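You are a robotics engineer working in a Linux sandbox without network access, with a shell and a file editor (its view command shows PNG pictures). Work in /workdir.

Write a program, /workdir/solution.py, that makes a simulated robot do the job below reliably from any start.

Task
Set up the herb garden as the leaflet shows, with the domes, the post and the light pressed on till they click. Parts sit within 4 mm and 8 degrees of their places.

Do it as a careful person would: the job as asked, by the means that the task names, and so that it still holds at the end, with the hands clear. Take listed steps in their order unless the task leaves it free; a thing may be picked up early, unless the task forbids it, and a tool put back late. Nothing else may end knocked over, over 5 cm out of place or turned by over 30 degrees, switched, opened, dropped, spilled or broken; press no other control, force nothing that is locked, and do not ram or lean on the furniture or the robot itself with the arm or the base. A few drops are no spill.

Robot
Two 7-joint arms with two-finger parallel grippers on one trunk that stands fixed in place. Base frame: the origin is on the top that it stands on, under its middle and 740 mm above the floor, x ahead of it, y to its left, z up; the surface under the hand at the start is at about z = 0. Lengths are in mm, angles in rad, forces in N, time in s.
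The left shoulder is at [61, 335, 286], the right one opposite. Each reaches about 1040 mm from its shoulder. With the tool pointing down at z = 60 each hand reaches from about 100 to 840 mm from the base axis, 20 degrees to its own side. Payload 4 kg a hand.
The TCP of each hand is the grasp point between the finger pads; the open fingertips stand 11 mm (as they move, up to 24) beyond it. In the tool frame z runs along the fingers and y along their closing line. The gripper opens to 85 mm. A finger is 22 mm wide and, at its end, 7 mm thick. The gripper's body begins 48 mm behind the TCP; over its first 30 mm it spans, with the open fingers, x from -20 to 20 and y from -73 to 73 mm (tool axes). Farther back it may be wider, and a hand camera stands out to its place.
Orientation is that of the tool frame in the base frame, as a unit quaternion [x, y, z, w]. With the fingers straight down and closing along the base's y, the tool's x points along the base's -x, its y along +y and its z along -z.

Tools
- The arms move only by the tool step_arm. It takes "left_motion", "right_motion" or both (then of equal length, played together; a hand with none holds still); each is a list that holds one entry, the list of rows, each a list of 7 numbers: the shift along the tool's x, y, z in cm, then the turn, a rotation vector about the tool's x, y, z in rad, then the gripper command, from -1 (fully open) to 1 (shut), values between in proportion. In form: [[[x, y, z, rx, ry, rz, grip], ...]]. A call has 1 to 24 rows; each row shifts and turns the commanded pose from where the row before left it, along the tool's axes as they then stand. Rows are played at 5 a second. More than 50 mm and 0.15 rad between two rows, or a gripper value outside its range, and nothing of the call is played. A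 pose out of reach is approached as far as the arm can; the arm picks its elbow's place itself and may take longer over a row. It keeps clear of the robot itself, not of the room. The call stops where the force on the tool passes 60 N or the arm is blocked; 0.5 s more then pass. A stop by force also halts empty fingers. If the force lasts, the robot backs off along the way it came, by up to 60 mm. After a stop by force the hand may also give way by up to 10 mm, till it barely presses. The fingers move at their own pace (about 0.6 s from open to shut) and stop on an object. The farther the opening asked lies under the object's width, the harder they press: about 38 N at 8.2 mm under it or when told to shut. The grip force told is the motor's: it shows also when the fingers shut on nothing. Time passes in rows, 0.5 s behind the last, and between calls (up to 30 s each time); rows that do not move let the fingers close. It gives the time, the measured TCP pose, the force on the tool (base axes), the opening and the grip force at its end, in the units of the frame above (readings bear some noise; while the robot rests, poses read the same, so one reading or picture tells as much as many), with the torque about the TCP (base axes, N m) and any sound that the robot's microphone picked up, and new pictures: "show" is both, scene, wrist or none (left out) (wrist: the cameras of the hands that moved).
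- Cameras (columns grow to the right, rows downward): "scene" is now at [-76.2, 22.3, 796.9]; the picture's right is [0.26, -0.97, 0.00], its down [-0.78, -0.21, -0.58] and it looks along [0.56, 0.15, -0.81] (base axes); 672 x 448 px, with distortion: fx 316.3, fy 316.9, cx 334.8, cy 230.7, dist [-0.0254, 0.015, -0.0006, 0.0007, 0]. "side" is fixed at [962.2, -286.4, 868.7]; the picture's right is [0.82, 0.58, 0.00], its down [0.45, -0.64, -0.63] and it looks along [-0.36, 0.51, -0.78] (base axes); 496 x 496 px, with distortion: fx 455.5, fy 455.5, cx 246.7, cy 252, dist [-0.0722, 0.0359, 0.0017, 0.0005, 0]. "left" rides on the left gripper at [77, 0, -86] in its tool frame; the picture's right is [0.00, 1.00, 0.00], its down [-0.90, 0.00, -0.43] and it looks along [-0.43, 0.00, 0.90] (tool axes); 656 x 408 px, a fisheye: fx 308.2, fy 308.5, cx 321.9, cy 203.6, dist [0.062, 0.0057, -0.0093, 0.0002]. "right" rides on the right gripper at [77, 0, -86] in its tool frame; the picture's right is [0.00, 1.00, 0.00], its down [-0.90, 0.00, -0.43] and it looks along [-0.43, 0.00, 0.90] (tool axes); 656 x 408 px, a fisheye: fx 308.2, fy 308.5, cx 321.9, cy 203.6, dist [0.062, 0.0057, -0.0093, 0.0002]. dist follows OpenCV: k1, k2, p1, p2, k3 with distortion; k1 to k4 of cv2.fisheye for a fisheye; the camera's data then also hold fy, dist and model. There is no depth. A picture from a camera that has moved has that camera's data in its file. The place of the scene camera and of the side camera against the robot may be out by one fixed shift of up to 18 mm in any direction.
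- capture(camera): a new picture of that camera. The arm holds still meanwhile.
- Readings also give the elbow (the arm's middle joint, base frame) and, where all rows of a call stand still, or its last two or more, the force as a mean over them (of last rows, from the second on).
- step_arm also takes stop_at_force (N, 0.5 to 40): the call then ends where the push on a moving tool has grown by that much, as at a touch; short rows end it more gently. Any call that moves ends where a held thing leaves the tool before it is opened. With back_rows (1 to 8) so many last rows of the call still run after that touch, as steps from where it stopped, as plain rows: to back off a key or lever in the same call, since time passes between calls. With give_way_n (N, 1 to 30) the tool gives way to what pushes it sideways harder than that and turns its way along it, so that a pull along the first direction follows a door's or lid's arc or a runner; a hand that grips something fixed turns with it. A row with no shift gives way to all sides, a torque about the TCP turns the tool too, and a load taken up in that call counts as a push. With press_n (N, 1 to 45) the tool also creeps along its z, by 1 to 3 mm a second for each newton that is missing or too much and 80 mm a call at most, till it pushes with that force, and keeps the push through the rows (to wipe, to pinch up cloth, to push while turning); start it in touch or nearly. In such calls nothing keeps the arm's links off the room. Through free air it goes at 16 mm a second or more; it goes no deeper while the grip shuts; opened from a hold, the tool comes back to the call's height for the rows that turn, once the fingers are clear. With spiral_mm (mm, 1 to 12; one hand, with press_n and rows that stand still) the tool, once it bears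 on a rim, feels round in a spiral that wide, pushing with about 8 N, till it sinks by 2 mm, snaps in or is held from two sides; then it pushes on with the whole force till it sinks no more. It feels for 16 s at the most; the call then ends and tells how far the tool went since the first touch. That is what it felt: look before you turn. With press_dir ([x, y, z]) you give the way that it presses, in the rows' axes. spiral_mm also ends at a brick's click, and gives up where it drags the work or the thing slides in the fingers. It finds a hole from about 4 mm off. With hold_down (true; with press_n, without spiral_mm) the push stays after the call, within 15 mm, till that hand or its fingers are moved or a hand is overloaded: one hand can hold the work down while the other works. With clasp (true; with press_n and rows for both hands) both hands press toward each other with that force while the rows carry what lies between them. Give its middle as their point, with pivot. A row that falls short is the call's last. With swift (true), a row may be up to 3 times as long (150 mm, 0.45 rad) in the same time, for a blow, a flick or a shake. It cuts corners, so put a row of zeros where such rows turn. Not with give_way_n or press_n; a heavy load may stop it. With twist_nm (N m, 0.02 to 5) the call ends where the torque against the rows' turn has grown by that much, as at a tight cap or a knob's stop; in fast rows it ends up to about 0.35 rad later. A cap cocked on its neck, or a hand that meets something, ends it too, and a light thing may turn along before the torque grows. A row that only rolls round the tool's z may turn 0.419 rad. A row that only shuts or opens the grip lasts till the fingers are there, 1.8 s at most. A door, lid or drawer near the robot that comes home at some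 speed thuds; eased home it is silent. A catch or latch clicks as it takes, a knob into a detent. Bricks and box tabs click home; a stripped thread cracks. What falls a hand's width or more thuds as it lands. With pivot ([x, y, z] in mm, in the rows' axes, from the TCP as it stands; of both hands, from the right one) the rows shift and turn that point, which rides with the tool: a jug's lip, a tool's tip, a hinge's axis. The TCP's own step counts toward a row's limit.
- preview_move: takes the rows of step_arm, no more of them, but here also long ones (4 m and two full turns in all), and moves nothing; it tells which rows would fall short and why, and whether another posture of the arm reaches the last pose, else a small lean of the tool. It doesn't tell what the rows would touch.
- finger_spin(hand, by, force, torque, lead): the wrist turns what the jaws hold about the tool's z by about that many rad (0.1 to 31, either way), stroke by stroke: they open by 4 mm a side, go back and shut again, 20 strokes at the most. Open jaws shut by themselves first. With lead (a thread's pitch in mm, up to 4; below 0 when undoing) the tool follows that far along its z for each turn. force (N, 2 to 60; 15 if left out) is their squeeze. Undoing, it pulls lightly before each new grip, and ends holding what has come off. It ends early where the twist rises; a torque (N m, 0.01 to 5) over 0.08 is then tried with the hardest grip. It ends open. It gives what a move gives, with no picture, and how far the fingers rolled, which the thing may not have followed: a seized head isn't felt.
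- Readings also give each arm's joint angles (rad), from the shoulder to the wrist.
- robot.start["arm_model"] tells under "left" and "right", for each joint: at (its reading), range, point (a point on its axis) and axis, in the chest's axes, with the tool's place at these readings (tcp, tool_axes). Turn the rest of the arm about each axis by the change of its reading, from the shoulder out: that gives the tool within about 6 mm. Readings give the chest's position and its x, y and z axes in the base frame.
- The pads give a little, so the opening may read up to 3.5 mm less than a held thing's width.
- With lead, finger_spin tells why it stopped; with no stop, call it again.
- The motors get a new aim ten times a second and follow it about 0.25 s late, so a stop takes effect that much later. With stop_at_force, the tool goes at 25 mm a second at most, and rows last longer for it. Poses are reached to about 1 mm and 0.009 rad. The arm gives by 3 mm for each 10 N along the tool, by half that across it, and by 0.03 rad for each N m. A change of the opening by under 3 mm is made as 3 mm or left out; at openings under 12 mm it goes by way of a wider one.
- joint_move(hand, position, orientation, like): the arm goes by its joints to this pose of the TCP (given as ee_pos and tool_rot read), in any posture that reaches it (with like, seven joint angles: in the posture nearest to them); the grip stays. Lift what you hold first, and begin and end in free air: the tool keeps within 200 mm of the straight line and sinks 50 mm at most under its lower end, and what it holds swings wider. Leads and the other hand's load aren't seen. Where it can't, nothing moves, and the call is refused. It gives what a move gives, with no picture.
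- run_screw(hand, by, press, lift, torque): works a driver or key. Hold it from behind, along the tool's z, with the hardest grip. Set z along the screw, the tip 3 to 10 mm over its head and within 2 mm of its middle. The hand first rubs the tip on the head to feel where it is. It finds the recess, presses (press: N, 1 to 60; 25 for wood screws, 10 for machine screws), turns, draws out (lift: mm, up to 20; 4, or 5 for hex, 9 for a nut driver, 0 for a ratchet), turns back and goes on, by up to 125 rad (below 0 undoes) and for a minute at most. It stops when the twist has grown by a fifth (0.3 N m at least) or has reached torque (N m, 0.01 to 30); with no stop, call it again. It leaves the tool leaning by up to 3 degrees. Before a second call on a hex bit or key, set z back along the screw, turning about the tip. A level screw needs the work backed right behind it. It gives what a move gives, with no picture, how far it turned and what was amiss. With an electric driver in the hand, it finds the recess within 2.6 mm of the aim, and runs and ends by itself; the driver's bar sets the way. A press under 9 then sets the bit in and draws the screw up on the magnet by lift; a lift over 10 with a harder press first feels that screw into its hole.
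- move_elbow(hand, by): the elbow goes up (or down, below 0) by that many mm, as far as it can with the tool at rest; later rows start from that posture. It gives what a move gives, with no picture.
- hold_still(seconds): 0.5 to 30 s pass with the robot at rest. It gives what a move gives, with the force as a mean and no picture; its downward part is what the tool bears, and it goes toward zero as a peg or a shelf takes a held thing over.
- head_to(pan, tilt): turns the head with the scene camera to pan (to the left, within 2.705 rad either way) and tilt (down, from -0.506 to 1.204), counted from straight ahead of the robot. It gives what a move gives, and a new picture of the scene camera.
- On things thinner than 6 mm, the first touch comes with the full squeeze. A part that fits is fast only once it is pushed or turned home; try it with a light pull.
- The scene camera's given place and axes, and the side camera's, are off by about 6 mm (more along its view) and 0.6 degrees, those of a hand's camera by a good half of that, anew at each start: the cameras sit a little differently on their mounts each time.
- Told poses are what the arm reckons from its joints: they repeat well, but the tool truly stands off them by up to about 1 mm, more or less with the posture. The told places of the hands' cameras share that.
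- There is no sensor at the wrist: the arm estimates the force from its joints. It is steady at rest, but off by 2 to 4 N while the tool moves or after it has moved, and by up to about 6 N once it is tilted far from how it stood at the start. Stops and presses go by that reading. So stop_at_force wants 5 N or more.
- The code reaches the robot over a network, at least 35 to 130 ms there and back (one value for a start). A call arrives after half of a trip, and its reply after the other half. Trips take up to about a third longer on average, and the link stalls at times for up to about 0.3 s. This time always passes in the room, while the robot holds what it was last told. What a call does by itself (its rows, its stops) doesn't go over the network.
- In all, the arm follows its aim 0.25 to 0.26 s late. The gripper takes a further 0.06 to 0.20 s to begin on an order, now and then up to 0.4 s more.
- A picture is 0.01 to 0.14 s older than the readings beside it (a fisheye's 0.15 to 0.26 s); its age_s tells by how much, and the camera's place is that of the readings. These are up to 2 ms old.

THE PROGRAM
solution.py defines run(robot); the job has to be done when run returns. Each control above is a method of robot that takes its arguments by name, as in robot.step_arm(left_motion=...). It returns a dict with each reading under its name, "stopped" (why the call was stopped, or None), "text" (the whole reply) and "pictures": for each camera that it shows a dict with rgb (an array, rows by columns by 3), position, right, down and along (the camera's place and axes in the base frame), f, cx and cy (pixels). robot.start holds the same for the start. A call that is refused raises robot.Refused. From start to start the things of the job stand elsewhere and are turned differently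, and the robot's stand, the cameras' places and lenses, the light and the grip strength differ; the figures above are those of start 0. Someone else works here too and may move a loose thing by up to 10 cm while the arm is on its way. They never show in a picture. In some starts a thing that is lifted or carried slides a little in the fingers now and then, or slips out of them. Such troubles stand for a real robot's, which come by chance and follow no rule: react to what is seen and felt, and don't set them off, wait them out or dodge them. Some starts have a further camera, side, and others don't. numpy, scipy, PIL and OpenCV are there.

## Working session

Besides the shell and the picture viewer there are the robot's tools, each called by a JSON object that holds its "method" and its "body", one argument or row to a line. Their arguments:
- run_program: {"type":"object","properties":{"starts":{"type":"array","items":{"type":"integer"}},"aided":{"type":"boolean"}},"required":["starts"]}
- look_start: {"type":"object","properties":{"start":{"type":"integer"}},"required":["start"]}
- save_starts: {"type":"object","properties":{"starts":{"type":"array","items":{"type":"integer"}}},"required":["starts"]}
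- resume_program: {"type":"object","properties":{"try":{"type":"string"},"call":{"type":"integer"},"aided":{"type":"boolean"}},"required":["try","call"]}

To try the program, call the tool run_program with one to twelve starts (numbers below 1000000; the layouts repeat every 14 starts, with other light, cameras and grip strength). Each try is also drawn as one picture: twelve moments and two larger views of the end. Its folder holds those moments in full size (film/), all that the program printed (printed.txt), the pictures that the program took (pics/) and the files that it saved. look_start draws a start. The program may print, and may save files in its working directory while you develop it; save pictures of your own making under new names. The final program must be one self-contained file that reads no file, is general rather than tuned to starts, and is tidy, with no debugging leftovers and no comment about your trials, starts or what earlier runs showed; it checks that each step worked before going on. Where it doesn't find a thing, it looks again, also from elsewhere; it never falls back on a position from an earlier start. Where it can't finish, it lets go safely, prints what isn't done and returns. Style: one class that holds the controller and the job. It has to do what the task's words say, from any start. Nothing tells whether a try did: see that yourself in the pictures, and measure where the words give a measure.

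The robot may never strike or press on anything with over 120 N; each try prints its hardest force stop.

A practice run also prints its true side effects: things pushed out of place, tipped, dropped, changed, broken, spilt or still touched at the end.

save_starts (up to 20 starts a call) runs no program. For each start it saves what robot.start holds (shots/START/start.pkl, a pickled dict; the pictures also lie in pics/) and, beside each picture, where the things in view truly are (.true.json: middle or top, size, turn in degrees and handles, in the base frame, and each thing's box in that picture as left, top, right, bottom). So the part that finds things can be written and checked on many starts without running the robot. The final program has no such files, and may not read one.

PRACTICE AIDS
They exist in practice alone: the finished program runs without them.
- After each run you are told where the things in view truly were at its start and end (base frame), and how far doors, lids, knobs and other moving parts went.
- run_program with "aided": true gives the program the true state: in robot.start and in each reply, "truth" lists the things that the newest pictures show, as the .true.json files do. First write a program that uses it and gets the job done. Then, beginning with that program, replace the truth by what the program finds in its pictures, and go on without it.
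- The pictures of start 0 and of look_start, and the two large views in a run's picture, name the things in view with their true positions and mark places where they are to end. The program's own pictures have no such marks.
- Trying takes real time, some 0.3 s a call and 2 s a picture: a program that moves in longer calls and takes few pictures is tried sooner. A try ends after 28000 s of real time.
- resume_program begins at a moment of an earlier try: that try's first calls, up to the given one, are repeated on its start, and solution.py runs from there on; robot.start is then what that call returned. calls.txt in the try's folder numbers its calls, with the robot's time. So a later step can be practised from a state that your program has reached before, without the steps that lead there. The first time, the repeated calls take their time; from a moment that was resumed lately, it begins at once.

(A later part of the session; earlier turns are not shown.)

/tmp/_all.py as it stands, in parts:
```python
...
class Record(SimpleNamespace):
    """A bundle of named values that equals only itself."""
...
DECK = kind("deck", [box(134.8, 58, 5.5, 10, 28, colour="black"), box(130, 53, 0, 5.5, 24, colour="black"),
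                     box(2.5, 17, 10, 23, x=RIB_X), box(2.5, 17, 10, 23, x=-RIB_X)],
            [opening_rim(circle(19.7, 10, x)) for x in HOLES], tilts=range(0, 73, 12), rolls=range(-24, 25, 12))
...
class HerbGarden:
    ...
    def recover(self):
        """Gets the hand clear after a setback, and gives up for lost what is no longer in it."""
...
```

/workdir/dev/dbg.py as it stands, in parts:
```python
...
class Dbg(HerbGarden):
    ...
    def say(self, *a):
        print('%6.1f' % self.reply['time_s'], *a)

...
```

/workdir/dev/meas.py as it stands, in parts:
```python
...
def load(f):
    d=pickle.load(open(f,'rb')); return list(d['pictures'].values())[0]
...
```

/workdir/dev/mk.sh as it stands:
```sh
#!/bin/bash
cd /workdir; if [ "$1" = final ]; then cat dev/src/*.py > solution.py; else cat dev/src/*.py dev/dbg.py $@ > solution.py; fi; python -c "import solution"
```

```bash
cd /workdir; cat dev/inj_resume.py; for s in 137 140 138; do grep DROP runs/055_start$s/log.txt | tail -1; done; head -3 runs/055_start137/calls.txt; awk '$0 ~ /(96[5-9]|97[0-2])\.[0-9] ?s/' runs/055_start137/calls.txt | cut -c1-150 | head
```

```text
def _restore(g, d, name):
    st = pickle.load(open(f'{d}/{name}.pkl', 'rb')); st = st.get('state', st)
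    g.mount, g.gain, g.table, g.calibrated = st['mount'], st['gain'], st['table'], True
    for t, u in zip(g.things, st['things']):
        for k in ('pose', 'last', 'in_hand', 'seated', 'clicked', 'fell'): setattr(t, k, u.get(k))
    g.held = g.things[st['held']] if st['held'] is not None else None
    for s, i in zip(g.seats, st['seats']): s.thing = g.things[i] if i is not None else None
    g.grip = Record(**st['grip']) if st['grip'] else None; g.opening = st['opening']; g.biases = [st['bias']]
    g.reply = st['reply']
_init = Dbg.__init__
def init(self, robot):
    d = '/workdir/runs/040_start113'
    st = pickle.load(open(d + '/start.pkl', 'rb'))
    st['pictures'] = {'left': {'position': np.zeros(3)}}
    _init(self, Record(start=st)); self.robot = robot
    _restore(self, d, 'plan072'); self.light_tries = 0; self.garden_measured = False
Dbg.__init__ = init
 966.5 DROP at [580.3 267.  313.4] 0.6680182409353908
1106.3 DROP at [697.6 211.5 316.7] 0.4902371991298332
 982.2 DROP at [639.3 143.4 315.6] 0.6823738048750114
1 1.4 s step_arm
2 4.2 s step_arm
3 9.2 s step_arm
568 966.5 s step_arm
569 967.9 s step_arm
570 969.5 s hold_still
571 970.5 s step_arm
572 971.3 s step_arm
573 972.3 s step_arm
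```

```bash
cd /workdir; cat > dev/inj_res2.py <<'E'

import glob, os
def _restore(g, d, name):
    st = pickle.load(open(f'{d}/{name}.pkl', 'rb')); st = st.get('state', st)
    g.mount, g.gain, g.table, g.calibrated = st['mount'], st['gain'], st['table'], True
    for t, u in zip(g.things, st['things']):
        for k in ('pose', 'last', 'in_hand', 'seated', 'clicked', 'fell'): setattr(t, k, u.get(k))
    g.held = g.things[st['held']] if st['held'] is not None else None
    for s, i in zip(g.seats, st['seats']): s.thing = g.things[i] if i is not None else None
    g.grip = Record(**st['grip']) if st['grip'] else None; g.opening = st['opening']; g.biases = [st['bias']]
_init = Dbg.__init__
def init(self, robot):
    now = robot.start['time_s']
    for f in sorted(glob.glob('/workdir/runs/05[3-9]_start*/log.txt')):
        L = open(f).read().splitlines()
        hit = [i for i, l in enumerate(L) if 'DROP at' in l and abs(float(l[:6]) + 1.4 - now) < 0.25]
        if hit:
            d = os.path.dirname(f); n = int(re.findall(r'in hand v(\d+)', '\n'.join(L[:hit[0]]))[-1])
    st = pickle.load(open(d + '/start.pkl', 'rb'))
    st['pictures'] = {'left': {'position': np.zeros(3)}}
    _init(self, Record(start=st)); self.robot = robot
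    _restore(self, d, 'v%03d' % n); self.reply = robot.start; self.opening = self.grip.wide
    self.light_tries = 6 * (self.held.kind is DECK)
    self.say('resumed', d, n); self.recover()
Dbg.__init__ = init
MAXFAIL = 12
E
dev/mk.sh dev/inj_res2.py; grep -E " (1106.3|1107.[6-8]|982.2|983.[5-7]) s" runs/055_start140/calls.txt runs/055_start138/calls.txt;  grep -E " 11[1-3]\.. s" runs/055_start132/calls.txt
```

```text
runs/055_start140/calls.txt:652 1106.3 s step_arm
runs/055_start140/calls.txt:653 1107.7 s step_arm
runs/055_start138/calls.txt:588 982.2 s step_arm
runs/055_start138/calls.txt:589 983.6 s step_arm
53 111.9 s step_arm
54 113.3 s step_arm
```

{"method": "resume_program", "body": {
  "try": "055_start137",
  "call": 569,
  "aided": true
}}

```text
start 137: the program ran to its end; ended at 1422 s after 228 calls; force stops 0; side effects: none; picture: runs/056_start137/film.png
truly, at the start (base frame, mm): herb garden tank middle [607.0, 170.0, 39.0], turned 87.0 degrees; grow deck middle [800.0, 183.0, 22.0], turned 86.0 degrees; grow basket middle [300.0, 376.0, 19.0], turned 139.0 degrees; peat plug middle [158.0, 323.0, 38.0], turned 15.0 degrees; grow basket middle [396.0, 220.0, 36.0], turned -14.0 degrees; peat plug middle [221.0, 174.0, 38.0], turned 26.0 degrees; grow basket middle [393.0, 139.0, 36.0], turned 78.0 degrees; peat plug middle [302.0, 103.0, 38.0], turned -179.0 degrees; grow dome middle [229.0, 282.0, 25.0], turned -179.0 degrees; grow dome middle [401.0, 348.0, 20.0], turned 24.0 degrees; grow dome middle [234.0, 102.0, 25.0], turned -179.0 degrees; lamp post middle [173.0, 190.0, 24.0], turned 1.0 degrees; grow light middle [1018.0, 182.0, 19.0], turned -28.0 degrees; herb garden leaflet middle [619.0, -95.0, 133.0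], turned -176.0 degrees; herb garden parts board middle [277.0, 193.0, 12.0], turned -179.0 degrees
truly, at the end (base frame, mm): herb garden tank middle [549.0, 249.0, 39.0], turned 84.0 degrees; grow deck middle [565.0, 246.0, 84.0], turned 84.0 degrees; grow basket middle [556.0, 161.0, 69.0], turned -68.0 degrees; peat plug middle [564.0, 248.0, 74.0], turned -94.0 degrees; grow basket middle [575.0, 330.0, 69.0], turned 56.0 degrees; peat plug middle [575.0, 331.0, 74.0], turned 70.0 degrees; grow basket middle [565.0, 247.0, 69.0], turned 47.0 degrees; peat plug middle [555.0, 162.0, 74.0], turned -151.0 degrees; grow dome middle [575.0, 330.0, 101.0], turned -88.0 degrees; grow dome middle [556.0, 161.0, 101.0], turned -107.0 degrees; grow dome middle [565.0, 247.0, 101.0], turned 135.0 degrees; lamp post middle [493.0, 255.0, 150.0], turned 83.0 degrees; grow light middle [535.0, 250.0, 242.0], turned 83.0 degrees; herb garden leaflet middle [619.0, -95.0, 133.0], turned -176.0 degrees
The herb garden is set up. | sim 1422 real 515
```

```bash
cd /workdir; cut -c1-190 runs/056_start137/log.txt | grep -v "follow.*True agree 0.[7-9]"
```

```text
 967.9 resumed /workdir/runs/055_start137 134
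 995.3   follow v3 False agree 0.25->0.25/398 moved [0. 0. 0.] 0.0 light at [534.6 249.8 242.8] tilt 0.1 yaw 83.5 | err [-245.4   19.8  221.8] true tilt 180 yaw 71
 995.3   follow v3 False agree 0.32->0.32/245 moved [0. 0. 0.] 0.0 light at [622.9 257.1 297.6] tilt 0.1 yaw 76.3 | err [-157.1   27.1  276.6] true tilt 180 yaw 71
 995.3 find_missing 4 views up to v3 True ['light at [779.4 229.8  20.5] tilt 178.9 yaw 70.7 | err [-0.6 -0.2 -0.5] true tilt 180 yaw 71']
 995.3 choose 3.8s cost 93.5 spot
 995.3 FETCH light at [779.4 229.8  20.5] tilt 178.9 yaw 70.7 | err [-0.6 -0.2 -0.5] true tilt 180 yaw 71 grip at [-42.   -0.   -1.2] lean 1 head 71 w 54.0
1042.2   in hand v6 agree 0.84/86 w 52.0 [-0.2  0.2 -0.2] [ 0.2  0.6 -0.2] light at [779.  229.4  66.7] tilt 179.1 yaw 70.9 | err [-1.  -1.6 -0.3] true tilt 180 yaw 71
1042.2 SETDOWN [801.7 243.5  32. ] 1
1050.5   in hand v7 agree 0.83/86 w 52.0 [-0.2  0.1 -0.3] [-0.1  0.1 -0. ] light at [802.  212.8  66.1] tilt 179.8 yaw 1.2 | err [-1.  -0.2  0.1] true tilt 179 yaw 1
1054.1      {'stop_at_force': 5} [760.  242.4  33.1] F [0.4 1.1 3.2] w 52.0  
1082.1   follow v11 False agree 0.23->0.23/248 moved [0. 0. 0.] 0.0 light at [534.6 249.8 242.8] tilt 0.1 yaw 83.5 | err [-268.4   36.8  221.8] true tilt 180 yaw 1
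1082.1 find_missing 4 views up to v11 True ['light at [802.6 212.2  21.8] tilt 179.9 yaw 0.8 | err [-0.4 -0.8  0.8] true tilt 180 yaw 1']
1082.1 choose 4.0s cost 109.4 spot
1082.1 FETCH light at [802.6 212.2  21.8] tilt 179.9 yaw 0.8 | err [-0.4 -0.8  0.8] true tilt 180 yaw 1 grip at [-70.   -0.   -1.2] lean 0 head 1 w 54.0
1101.8   in hand v14 agree 0.84/82 w 52.0 [0.2 0.2 0.2] [-0.7 -0.7 -0.1] light at [801.4 212.1  65.7] tilt 178.8 yaw 0.9 | err [-0.6 -0.9 -0.3] true tilt 180 yaw 1
1101.8 SETDOWN [798.7 253.9  32. ] -21
1109.7   in hand v15 agree 0.84/82 w 52.0 [-0.3 -0.   0. ] [ 0.   0.1 -0. ] light at [787.7 225.3  65.5] tilt 180.0 yaw -20.6 | err [-1.3 -0.7 -0.5] true tilt 179 yaw -21
1113.0      {'stop_at_force': 5} [734.1 279.1  34.6] F [0.5 0.6 2.1] w 52.0 stopped in row 4 (left hand): the force on the tool changed by as much as was asked; the c 
1140.9   follow v19 False agree 0.24->0.24/234 moved [0. 0. 0.] 0.0 light at [534.6 249.8 242.8] tilt 0.1 yaw 83.5 | err [-255.4   23.8  221.8] true tilt 180 yaw -21
1140.9 find_missing 4 views up to v19 True ['light at [789.7 225.3  21.9] tilt 179.7 yaw -21.2 | err [-0.3 -0.7  0.9] true tilt 180 yaw -21']
1140.9 choose 3.8s cost 118.0 spot
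1140.9 FETCH light at [789.7 225.3  21.9] tilt 179.7 yaw -21.2 | err [-0.3 -0.7  0.9] true tilt 180 yaw -21 grip at [-0.  83.4 -6.3] lean 25 head 69 w 38.0
1165.1   in hand v22 agree 0.87/134 w 38.0 [ 0.1  0.  -0.5] [ 0.1 -0.3 -0.4] light at [789.7 225.3  66.8] tilt 179.3 yaw -21.0 | err [-0.3 -0.7  0.8] true tilt 180 yaw -21
1165.1 SETDOWN [787.3 217.7  36.5] 143
1178.3   in hand v23 agree 0.70/134 w 38.0 [ 0.9 -0.   0.2] [ 0.1 -0.3 -0. ] light at [793.7 225.4 111.8] tilt 90.2 yaw 143.0 | err [-0.3 -1.6 -0.2] true tilt 91 yaw 143
1181.7      {'stop_at_force': 5} [784.6 213.4 121. ] F [-3.4  0.7  6.5] w 38.0  
1207.0   follow v27 False agree 0.27->0.27/242 moved [0. 0. 0.] 0.0 light at [534.6 249.8 242.8] tilt 0.1 yaw 83.5 | err [-260.4   21.8  175.8] true tilt 90 yaw 143
1207.0   follow v27 True agree 0.65->0.68/272 moved [-1.3 -1.2  0.2] 0.5 light at [794.1 226.4  67.3] tilt 90.5 yaw 142.9 | err [-0.9 -1.6  0.3] true tilt 90 yaw 143
1207.0 find_missing 4 views up to v27 True ['light at [794.1 226.4  67.3] tilt 90.5 yaw 142.9 | err [-0.9 -1.6  0.3] true tilt 90 yaw 143']
1207.0 choose 3.4s cost 41.4 spot
1207.0 FETCH light at [794.1 226.4  67.3] tilt 90.5 yaw 142.9 | err [-0.9 -1.6  0.3] true tilt 90 yaw 143 grip at [-0.  64.5 -4.5] lean 40 head -127 w 30.0
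1220.3   follow v28 True agree 0.68->0.69/143 moved [ 0.3  0.3 -0.2] 0.1 light at [794.3 226.7  67.2] tilt 90.4 yaw 142.9 | err [-0.7 -1.3  0.2] true tilt 90 yaw 143
1231.0   in hand v30 agree 0.78/129 w 37.6 [ 0.5 -0.   0.2] [-0.3 -1.1 -0. ] light at [795.1 227.7 112.1] tilt 89.3 yaw 143.4 | err [-0.9 -1.3  0.1] true tilt 90 yaw 143
1231.0 SETDOWN [438.3 145.   26.5] 100
1248.8   in hand v31 agree 0.73/128 w 37.6 [ 0.1  0.  -0.5] [ 0.1 -0.4 -0.1] light at [448.3 146.8 102.5] tilt 89.9 yaw 100.1 | err [-0.7 -1.2 -0.5] true tilt 91 yaw 100
1252.5      {'stop_at_force': 5} [434.9 143.9  90.8] F [-0.6  1.8  5.1] w 37.6 stopped in row 4 (left hand): the force on the tool changed by as much as was asked; the c 
1287.8   follow v35 False agree 0.24->0.24/267 moved [0. 0. 0.] 0.0 light at [534.6 249.8 242.8] tilt 0.1 yaw 83.5 | err [ 85.6 101.8 185.8] true tilt 90 yaw 100
1287.8   follow v35 True agree 0.62->0.68/310 moved [-0.9 -0.1 -0. ] 0.5 light at [448.6 146.9  57.2] tilt 89.8 yaw 100.1 | err [-0.4 -1.1  0.2] true tilt 90 yaw 100
1287.8 find_missing 4 views up to v35 True ['light at [448.6 146.9  57.2] tilt 89.8 yaw 100.1 | err [-0.4 -1.1  0.2] true tilt 90 yaw 100']
1287.8 choose 4.1s cost 15.2 spot
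1287.8 FETCH light at [448.6 146.9  57.2] tilt 89.8 yaw 100.1 | err [-0.4 -1.1  0.2] true tilt 90 yaw 100 grip at [ 0.  67.2 23.9] lean 29 head 10 w 30.0
1307.3   in hand v38 agree 0.82/128 w 37.6 [ 0.3 -0.   0.3] [-0.5 -0.9 -0.2] light at [448.9 145.6 101.9] tilt 90.6 yaw 99.6 | err [-1.1 -1.4 -0.1] true tilt 90 yaw 100
1307.3 SETDOWN [777.6 208.1  10. ] 21
1324.4   in hand v39 agree 0.87/127 w 37.6 [ 0.8 -0.  -0.7] [-0.  -0.3 -0.1] light at [765.3 236.8  66.6] tilt 0.2 yaw 21.4 | err [-0.7 -1.2  0.6] true tilt 1 yaw 21
1328.2      {'stop_at_force': 5} [753.9 270.7  34.3] F [-0.6 -0.2 -2.1] w 37.6 stopped in row 4 (left hand): the force on the tool changed by as much as was asked; the c 
1332.9 choose 0.4s cost 0.6 
1355.6 post top [492.1 254.7 248.8] -> [491.9 254.5 248.5] post at [491.8 254.4 149. ] tilt 0.1 yaw 82.7 | err [-1.2 -0.6 -1. ] true tilt 0 yaw 83
1355.6 FETCH light at [766.8 236.8  21. ] tilt 0.1 yaw 21.6 | err [-1.2 -1.2 -0. ] true tilt 0 yaw 21 grip at [ 0.  73.5 27.3] lean 0 head -68 w 38.0
1373.9   in hand v46 agree 0.89/93 w 38.0 [-0.1 -0.2  0. ] [ 0.1 -0.5 -0.1] light at [766.2 238.1  64.8] tilt 0.9 yaw 21.9 | err [-0.8 -0.9 -0.2] true tilt 0 yaw 22
1373.9 INSERT light 11 lean 0 head -7
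1379.4   in hand v47 agree 0.68/92 w 38.0 [ 0.2  0.1 -0.4] [-0.2  0.2 -0.2] light at [535.1 249.6 281.9] tilt 0.8 yaw 82.9 | err [ 0.1 -0.4 -0.1] true tilt 1 yaw 83
1379.4   follow v47 None agree 0.00->0.00/0 moved [0. 0. 0.] 0.0 garden
1384.8      {'stop_at_force': 7} off [ 0.2 -0.1 14.8] F [-2.2  1.  -1.4] w 38.0 stopped in row 4 (left hand): the force on the tool changed by as much as was asked; the c 
1387.0      {'press_n': 10} off [0.1 0.1 6. ] F [-4.2 -1.2  7.7] w 38.0  
1387.0        heard: snap ['post', 'light', 'dome', 'dome', 'dome']
1388.8      {'press_n': 34} off [ 0.4 -0.1 -0.1] F [-8.8 -0.3 31.5] w 38.0  
1390.2      {'press_n': 3} off [ 0.2 -0.   0. ] F [-2.3 -0.5  1.1] w 38.0  
1394.1   follow v48 None agree 0.94->0.94/35 moved [0. 0. 0.] 0.0 garden
1413.6 garden tank 0.72/167 deck 0.93/187 post 0.79/97 light 0.68/327 basket 0.79/39 plug 0.00/0 dome 0.74/43 basket 0.77/29 plug 0.00/0 dome 0.82/53 basket 0.86/24 plug 0.00/0 dome 0.72/31
The herb garden is set up.
```

{"method": "resume_program", "body": {
  "try": "055_start140",
  "call": 653,
  "aided": true
}}

```text
start 140: the program ran to its end; ended at 1630 s after 238 calls; force stops 0; side effects: none; picture: runs/057_start140/film.png
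truly, at the start (base frame, mm): herb garden tank middle [552.0, 225.0, 39.0], turned -87.0 degrees; grow deck middle [743.0, 197.0, 22.0], turned -90.0 degrees; grow basket middle [229.0, 276.0, 36.0], turned 82.0 degrees; peat plug middle [422.0, 280.0, 12.0], turned 127.0 degrees; grow basket middle [357.0, 200.0, 36.0], turned 180.0 degrees; peat plug middle [393.0, 364.0, 28.0], turned 73.0 degrees; grow basket middle [372.0, 127.0, 36.0], turned 44.0 degrees; peat plug middle [284.0, 111.0, 38.0], turned 180.0 degrees; grow dome middle [284.0, 346.0, 25.0], turned 97.0 degrees; grow dome middle [217.0, 201.0, 25.0], turned 180.0 degrees; grow dome middle [216.0, 111.0, 25.0], turned 180.0 degrees; lamp post middle [159.0, 201.0, 24.0], turned 0.0 degrees; grow light middle [958.0, 198.0, 21.0], turned 4.0 degrees; herb garden leaflet middle [594.0, -105.0, 133.0], turned 172.0 degrees; herb garden parts board middle [263.0, 201.0, 12.0], turned 180.0 degrees
truly, at the end (base frame, mm): herb garden tank middle [551.0, 226.0, 39.0], turned -87.0 degrees; grow deck middle [536.0, 225.0, 84.0], turned -87.0 degrees; grow basket middle [529.0, 310.0, 69.0], turned 150.0 degrees; peat plug middle [529.0, 311.0, 74.0], turned 127.0 degrees; grow basket middle [536.0, 224.0, 69.0], turned 148.0 degrees; peat plug middle [535.0, 224.0, 74.0], turned 25.0 degrees; grow basket middle [541.0, 141.0, 69.0], turned 18.0 degrees; peat plug middle [541.0, 140.0, 74.0], turned 177.0 degrees; grow dome middle [536.0, 224.0, 101.0], turned 63.0 degrees; grow dome middle [529.0, 310.0, 101.0], turned -64.0 degrees; grow dome middle [541.0, 141.0, 101.0], turned 144.0 degrees; lamp post middle [608.0, 229.0, 150.0], turned -86.0 degrees; grow light middle [217.0, 183.0, 67.0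], turned -88.0 degrees; herb garden leaflet middle [594.0, -105.0, 133.0], turned 172.0 degrees
Setback: the arm fell short of its pose
Setback: the arm fell short of its pose
Setback: the fingers missed the light
Setback: the arm fell short of its pose
Setback: the arm fell short of its pose
Setback: the arm fell short of its pose
Setback: the arm fell short of its pose
Setback: the arm fell short of its pose
Not done: light | sim 1630 real 429
```

{"method": "resume_program", "body": {
  "try": "055_start138",
  "call": 589,
  "aided": true
}}

```text
start 138: the program ran to its end; ended at 1327 s after 171 calls; force stops 0; side effects: herb post was dropped, not set down; herb light was dropped, not set down; picture: runs/058_start138/film.png
truly, at the start (base frame, mm): herb garden tank middle [575.0, 172.0, 39.0], turned 180.0 degrees; grow deck middle [807.0, 215.0, 22.0], turned -95.0 degrees; grow basket middle [360.0, 273.0, 36.0], turned 72.0 degrees; peat plug middle [435.0, 376.0, 12.0], turned 139.0 degrees; grow basket middle [369.0, 202.0, 36.0], turned -180.0 degrees; peat plug middle [297.0, 202.0, 38.0], turned -180.0 degrees; grow basket middle [393.0, 109.0, 36.0], turned -14.0 degrees; peat plug middle [297.0, 112.0, 38.0], turned -180.0 degrees; grow dome middle [248.0, 349.0, 25.0], turned 89.0 degrees; grow dome middle [160.0, 43.0, 21.0], turned -162.0 degrees; grow dome middle [229.0, 112.0, 25.0], turned -180.0 degrees; lamp post middle [171.0, 202.0, 24.0], turned 0.0 degrees; grow light middle [1024.0, 210.0, 21.0], turned -168.0 degrees; herb garden leaflet middle [599.0, -94.0, 133.0], turned -178.0 degrees; herb garden parts board middle [275.0, 202.0, 12.0], turned -180.0 degrees
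truly, at the end (base frame, mm): herb garden tank middle [575.0, 172.0, 39.0], turned -180.0 degrees; grow deck middle [575.0, 188.0, 84.0], turned 180.0 degrees; grow basket middle [490.0, 189.0, 69.0], turned 72.0 degrees; peat plug middle [661.0, 187.0, 74.0], turned 6.0 degrees; grow basket middle [661.0, 187.0, 69.0], turned -178.0 degrees; peat plug middle [490.0, 190.0, 74.0], turned -154.0 degrees; grow basket middle [574.0, 188.0, 69.0], turned 10.0 degrees; peat plug middle [573.0, 189.0, 74.0], turned -142.0 degrees; grow dome middle [490.0, 189.0, 101.0], turned 97.0 degrees; grow dome middle [661.0, 187.0, 101.0], turned -66.0 degrees; grow dome middle [574.0, 188.0, 101.0], turned -128.0 degrees; lamp post middle [575.0, 115.0, 150.0], turned -180.0 degrees; grow light middle [575.0, 157.0, 242.0], turned 180.0 degrees; herb garden leaflet middle [599.0, -94.0, 133.0], turned -178.0 degrees
The herb garden is set up. | sim 1327 real 434
```

```bash
cd /workdir && ls dev dev/src && wc -l dev/src/*.py && tail -60 runs/057_start140/log.txt
```

```text
dev:
ba.py
ba2.py
base.py
dbg.py
dims.py
e1.py
e2.py
e3.py
e4.py
e5.py
e6.py
ed.py
final_v10.py
final_v12.py
inj_chain.py
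inj_drag.py
inj_drop.py
inj_drop2.py
inj_drop3.py
inj_res2.py
inj_resume.py
inj_room.py
kit.py
lg.sh
m1.py
m2.py
m3.py
meas.py
mk.sh
mont.py
mount0.npy
mount3.npy
mv.py
old_sift.py
show.py
sp.py
src
src_v1
src_v10
src_v11
src_v12
src_v2
src_v3
src_v4
src_v5
src_v6
src_v7
src_v8
src_v9
t1.py
t10.py
t11.py
t12.py
t13.py
t14.py
t15.py
t16.py
t17.py
t18.py
t19.py
t2.py
t20.py
t21.py
t22.py
t23.py
t24.py
t25.py
t26.py
t27.py
t28.py
t29.py
t3.py
t30.py
t31.py
t32.py
t33.py
t34.py
t35.py
t36.py
t37.py
t38.py
t39.py
t4.py
t40.py
t41.py
t42.py
t43.py
t44.py
t45.py
t46.py
t47.py
t48.py
t49.py
t5.py
t50.py
t51.py
t6.py
t7.py
t8.py
t9.py
truthkit.py
x1.py
x2.py
x3.py
xbase.py
xtail.py

dev/src:
a_head.py
b2_lens.py
b3_colour.py
b_shapes.py
c_arm.py
d1_look.py
d2_fit.py
d3_find.py
e_plan.py
f_job.py
   201 dev/src/a_head.py
    54 dev/src/b2_lens.py
    50 dev/src/b3_colour.py
   188 dev/src/b_shapes.py
   334 dev/src/c_arm.py
    76 dev/src/d1_look.py
   108 dev/src/d2_fit.py
   407 dev/src/d3_find.py
   262 dev/src/e_plan.py
   442 dev/src/f_job.py
  2122 total
1230.6 FETCH light at [212.7 192.3  67.8] tilt 88.9 yaw -87.4 | err [-2.3  0.3  0.8] true tilt 90 yaw -88 grip at [-0.  46.  26.7] lean 89 head 5 w 30.0
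Setback: the arm fell short of its pose
1245.4 choose 4.0s cost 35.6 spot
1245.4 FETCH light at [212.7 192.3  67.8] tilt 88.9 yaw -87.4 | err [-2.3  0.3  0.8] true tilt 90 yaw -88 grip at [-0.  46.  26.7] lean 89 head 5 w 30.0
Setback: the arm fell short of its pose
1255.2 choose 3.6s cost 37.2 spot
1255.2 FETCH light at [212.7 192.3  67.8] tilt 88.9 yaw -87.4 | err [-2.3  0.3  0.8] true tilt 90 yaw -88 grip at [ 0.  67.2 23.9] lean 36 head 170 w 30.0
1265.0   follow v12 True agree 0.76->0.79/139 moved [ 1.  -0.2 -0.2] 0.4 light at [213.5 192.2  67.6] tilt 89.2 yaw -87.6 | err [-1.5  0.2  0.6] true tilt 90 yaw -88
1268.4   follow v13 True agree 0.77->0.78/143 moved [ 0.2 -0.1 -0.2] 0.2 light at [213.6 192.1  67.4] tilt 89.4 yaw -87.5 | err [-1.4  0.1  0.4] true tilt 90 yaw -88
Setback: the fingers missed the light
1310.6   follow v17 False agree 0.15->0.15/38 moved [0. 0. 0.] 0.0 light at [564.  227.1 242.4] tilt 0.0 yaw -86.3 | err [347.   44.1 175.4] true tilt 90 yaw -88
1310.6   follow v17 True agree 0.35->0.65/295 moved [ 3.5 -8.8  0.2] 1.2 light at [216.6 183.4  67.4] tilt 90.4 yaw -88.1 | err [-0.4  0.4  0.4] true tilt 90 yaw -88
1310.6 find_missing 4 views up to v17 True ['light at [216.6 183.4  67.4] tilt 90.4 yaw -88.1 | err [-0.4  0.4  0.4] true tilt 90 yaw -88']
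1310.6 choose 0.1s cost 33.9 
1329.7   follow v20 True agree 0.81->0.81/534 moved [-0.3  0.2 -0.8] 0.0 tank at [549.1 226.6  37.3] tilt 0.0 yaw -86.3 | err [-1.9  0.6 -1.7] true tilt 0 yaw -87
1329.7 post top [606.7 229.9 248.4] -> [606.7 229.9 247.6] post at [606.6 230.  148.1] tilt 0.1 yaw -86.6 | err [-1.4  1.  -1.9] true tilt 0 yaw -86
1329.7 FETCH light at [216.6 183.4  67.4] tilt 90.4 yaw -88.1 | err [-0.4  0.4  0.4] true tilt 90 yaw -88 grip at [-0.  73.5 27.3] lean 90 head 173 w 38.0
Setback: the arm fell short of its pose
1346.7 choose 0.1s cost 41.9 
1369.7   follow v23 True agree 0.81->0.80/524 moved [ 0.1  0.2 -0.1] 0.0 tank at [549.2 226.8  37.3] tilt 0.1 yaw -86.3 | err [-1.8  0.8 -1.7] true tilt 0 yaw -87
1369.7 post top [606.7 229.9 247.6] -> [607.  229.9 247.4] post at [606.8 230.1 147.9] tilt 0.2 yaw -86.4 | err [-1.2  1.1 -2.1] true tilt 0 yaw -86
1369.7 FETCH light at [216.6 183.4  67.4] tilt 90.4 yaw -88.1 | err [-0.4  0.4  0.4] true tilt 90 yaw -88 grip at [-0.  73.5 27.3] lean 90 head 173 w 38.0
Setback: the arm fell short of its pose
1383.4 choose 0.2s cost 49.9 
1403.7   follow v26 True agree 0.81->0.80/525 moved [-0.   0.1 -0. ] 0.0 tank at [549.2 226.9  37.3] tilt 0.1 yaw -86.3 | err [-1.8  0.9 -1.7] true tilt 0 yaw -87
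1403.7 post top [607.  229.9 247.4] -> [606.8 230.  247.5] post at [606.6 230.2 148. ] tilt 0.1 yaw -86.1 | err [-1.4  1.2 -2. ] true tilt 0 yaw -86
1403.7 FETCH light at [216.6 183.4  67.4] tilt 90.4 yaw -88.1 | err [-0.4  0.4  0.4] true tilt 90 yaw -88 grip at [-0.  73.5 27.3] lean 90 head 173 w 38.0
Setback: the arm fell short of its pose
1417.4 choose 0.2s cost 57.9 
1437.6   follow v29 True agree 0.80->0.81/525 moved [ 0.1 -0.1 -0. ] 0.0 tank at [549.3 226.7  37.3] tilt 0.1 yaw -86.3 | err [-1.7  0.7 -1.7] true tilt 0 yaw -87
1437.6 post top [606.8 230.  247.5] -> [606.9 229.9 247.5] post at [606.7 230.1 148. ] tilt 0.1 yaw -86.0 | err [-1.3  1.1 -2. ] true tilt 0 yaw -86
1437.6 FETCH light at [216.6 183.4  67.4] tilt 90.4 yaw -88.1 | err [-0.4  0.4  0.4] true tilt 90 yaw -88 grip at [-0.  73.5 27.3] lean 90 head 173 w 38.0
Setback: the arm fell short of its pose
1451.6 choose 0.2s cost 65.9 
1472.7   follow v32 True agree 0.80->0.80/527 moved [-0.2  0.1 -0. ] 0.0 tank at [549.  226.9  37.3] tilt 0.1 yaw -86.3 | err [-2.   0.9 -1.7] true tilt 0 yaw -87
1472.7 post top [606.9 229.9 247.5] -> [606.9 230.2 247.5] post at [606.7 230.3 148. ] tilt 0.1 yaw -86.1 | err [-1.3  1.3 -2. ] true tilt 0 yaw -86
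1472.7 FETCH light at [216.6 183.4  67.4] tilt 90.4 yaw -88.1 | err [-0.4  0.4  0.4] true tilt 90 yaw -88 grip at [-0.  73.5 27.3] lean 90 head 173 w 38.0
Setback: the arm fell short of its pose
1486.6 choose 0.2s cost 73.9 
1507.7   follow v35 True agree 0.81->0.81/523 moved [0.1 0.  0. ] 0.0 tank at [549.1 226.9  37.3] tilt 0.1 yaw -86.3 | err [-1.9  0.9 -1.7] true tilt 0 yaw -87
1507.7 post top [606.9 230.2 247.5] -> [606.8 230.  247.5] post at [606.6 230.2 148. ] tilt 0.2 yaw -86.0 | err [-1.4  1.2 -2. ] true tilt 0 yaw -86
1507.7 FETCH light at [216.6 183.4  67.4] tilt 90.4 yaw -88.1 | err [-0.4  0.4  0.4] true tilt 90 yaw -88 grip at [-0.  73.5 27.3] lean 90 head 173 w 38.0
Setback: the arm fell short of its pose
1521.7 choose 0.2s cost 81.9 
1542.5   follow v38 True agree 0.80->0.80/523 moved [ 0.2 -0.  -0. ] 0.0 tank at [549.3 226.8  37.3] tilt 0.1 yaw -86.3 | err [-1.7  0.8 -1.7] true tilt 0 yaw -87
1542.5 post top [606.8 230.  247.5] -> [606.8 230.1 247.5] post at [606.7 230.2 148. ] tilt 0.1 yaw -86.2 | err [-1.3  1.2 -2. ] true tilt 0 yaw -86
1542.5 FETCH light at [216.6 183.4  67.4] tilt 90.4 yaw -88.1 | err [-0.4  0.4  0.4] true tilt 90 yaw -88 grip at [-0.  73.5 27.3] lean 90 head 173 w 38.0
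Setback: the arm fell short of its pose
1556.5 choose 0.2s cost 89.9 
1577.3   follow v41 True agree 0.80->0.80/523 moved [-0.3  0.   0. ] 0.0 tank at [549.  226.9  37.3] tilt 0.1 yaw -86.3 | err [-2.   0.9 -1.7] true tilt 0 yaw -87
1577.3 post top [606.8 230.1 247.5] -> [606.9 230.  247.5] post at [606.7 230.2 148. ] tilt 0.2 yaw -86.2 | err [-1.3  1.2 -2. ] true tilt 0 yaw -86
1577.3 FETCH light at [216.6 183.4  67.4] tilt 90.4 yaw -88.1 | err [-0.4  0.4  0.4] true tilt 90 yaw -88 grip at [-0.  73.5 27.3] lean 90 head 173 w 38.0
Setback: the arm fell short of its pose
1591.3 choose 0.2s cost 97.9 
1612.0   follow v44 True agree 0.80->0.80/525 moved [ 0.1 -0.1 -0.1] 0.0 tank at [549.1 226.8  37.2] tilt 0.1 yaw -86.3 | err [-1.9  0.8 -1.8] true tilt 0 yaw -87
1612.0 post top [606.9 230.  247.5] -> [607.  229.8 247.4] post at [606.8 230.  147.9] tilt 0.2 yaw -86.4 | err [-1.2  1.  -2.1] true tilt 0 yaw -86
1612.0 FETCH light at [216.6 183.4  67.4] tilt 90.4 yaw -88.1 | err [-0.4  0.4  0.4] true tilt 90 yaw -88 grip at [-0.  73.5 27.3] lean 90 head 173 w 38.0
Setback: the arm fell short of its pose
Stopping: debug limit
Not done: light
```

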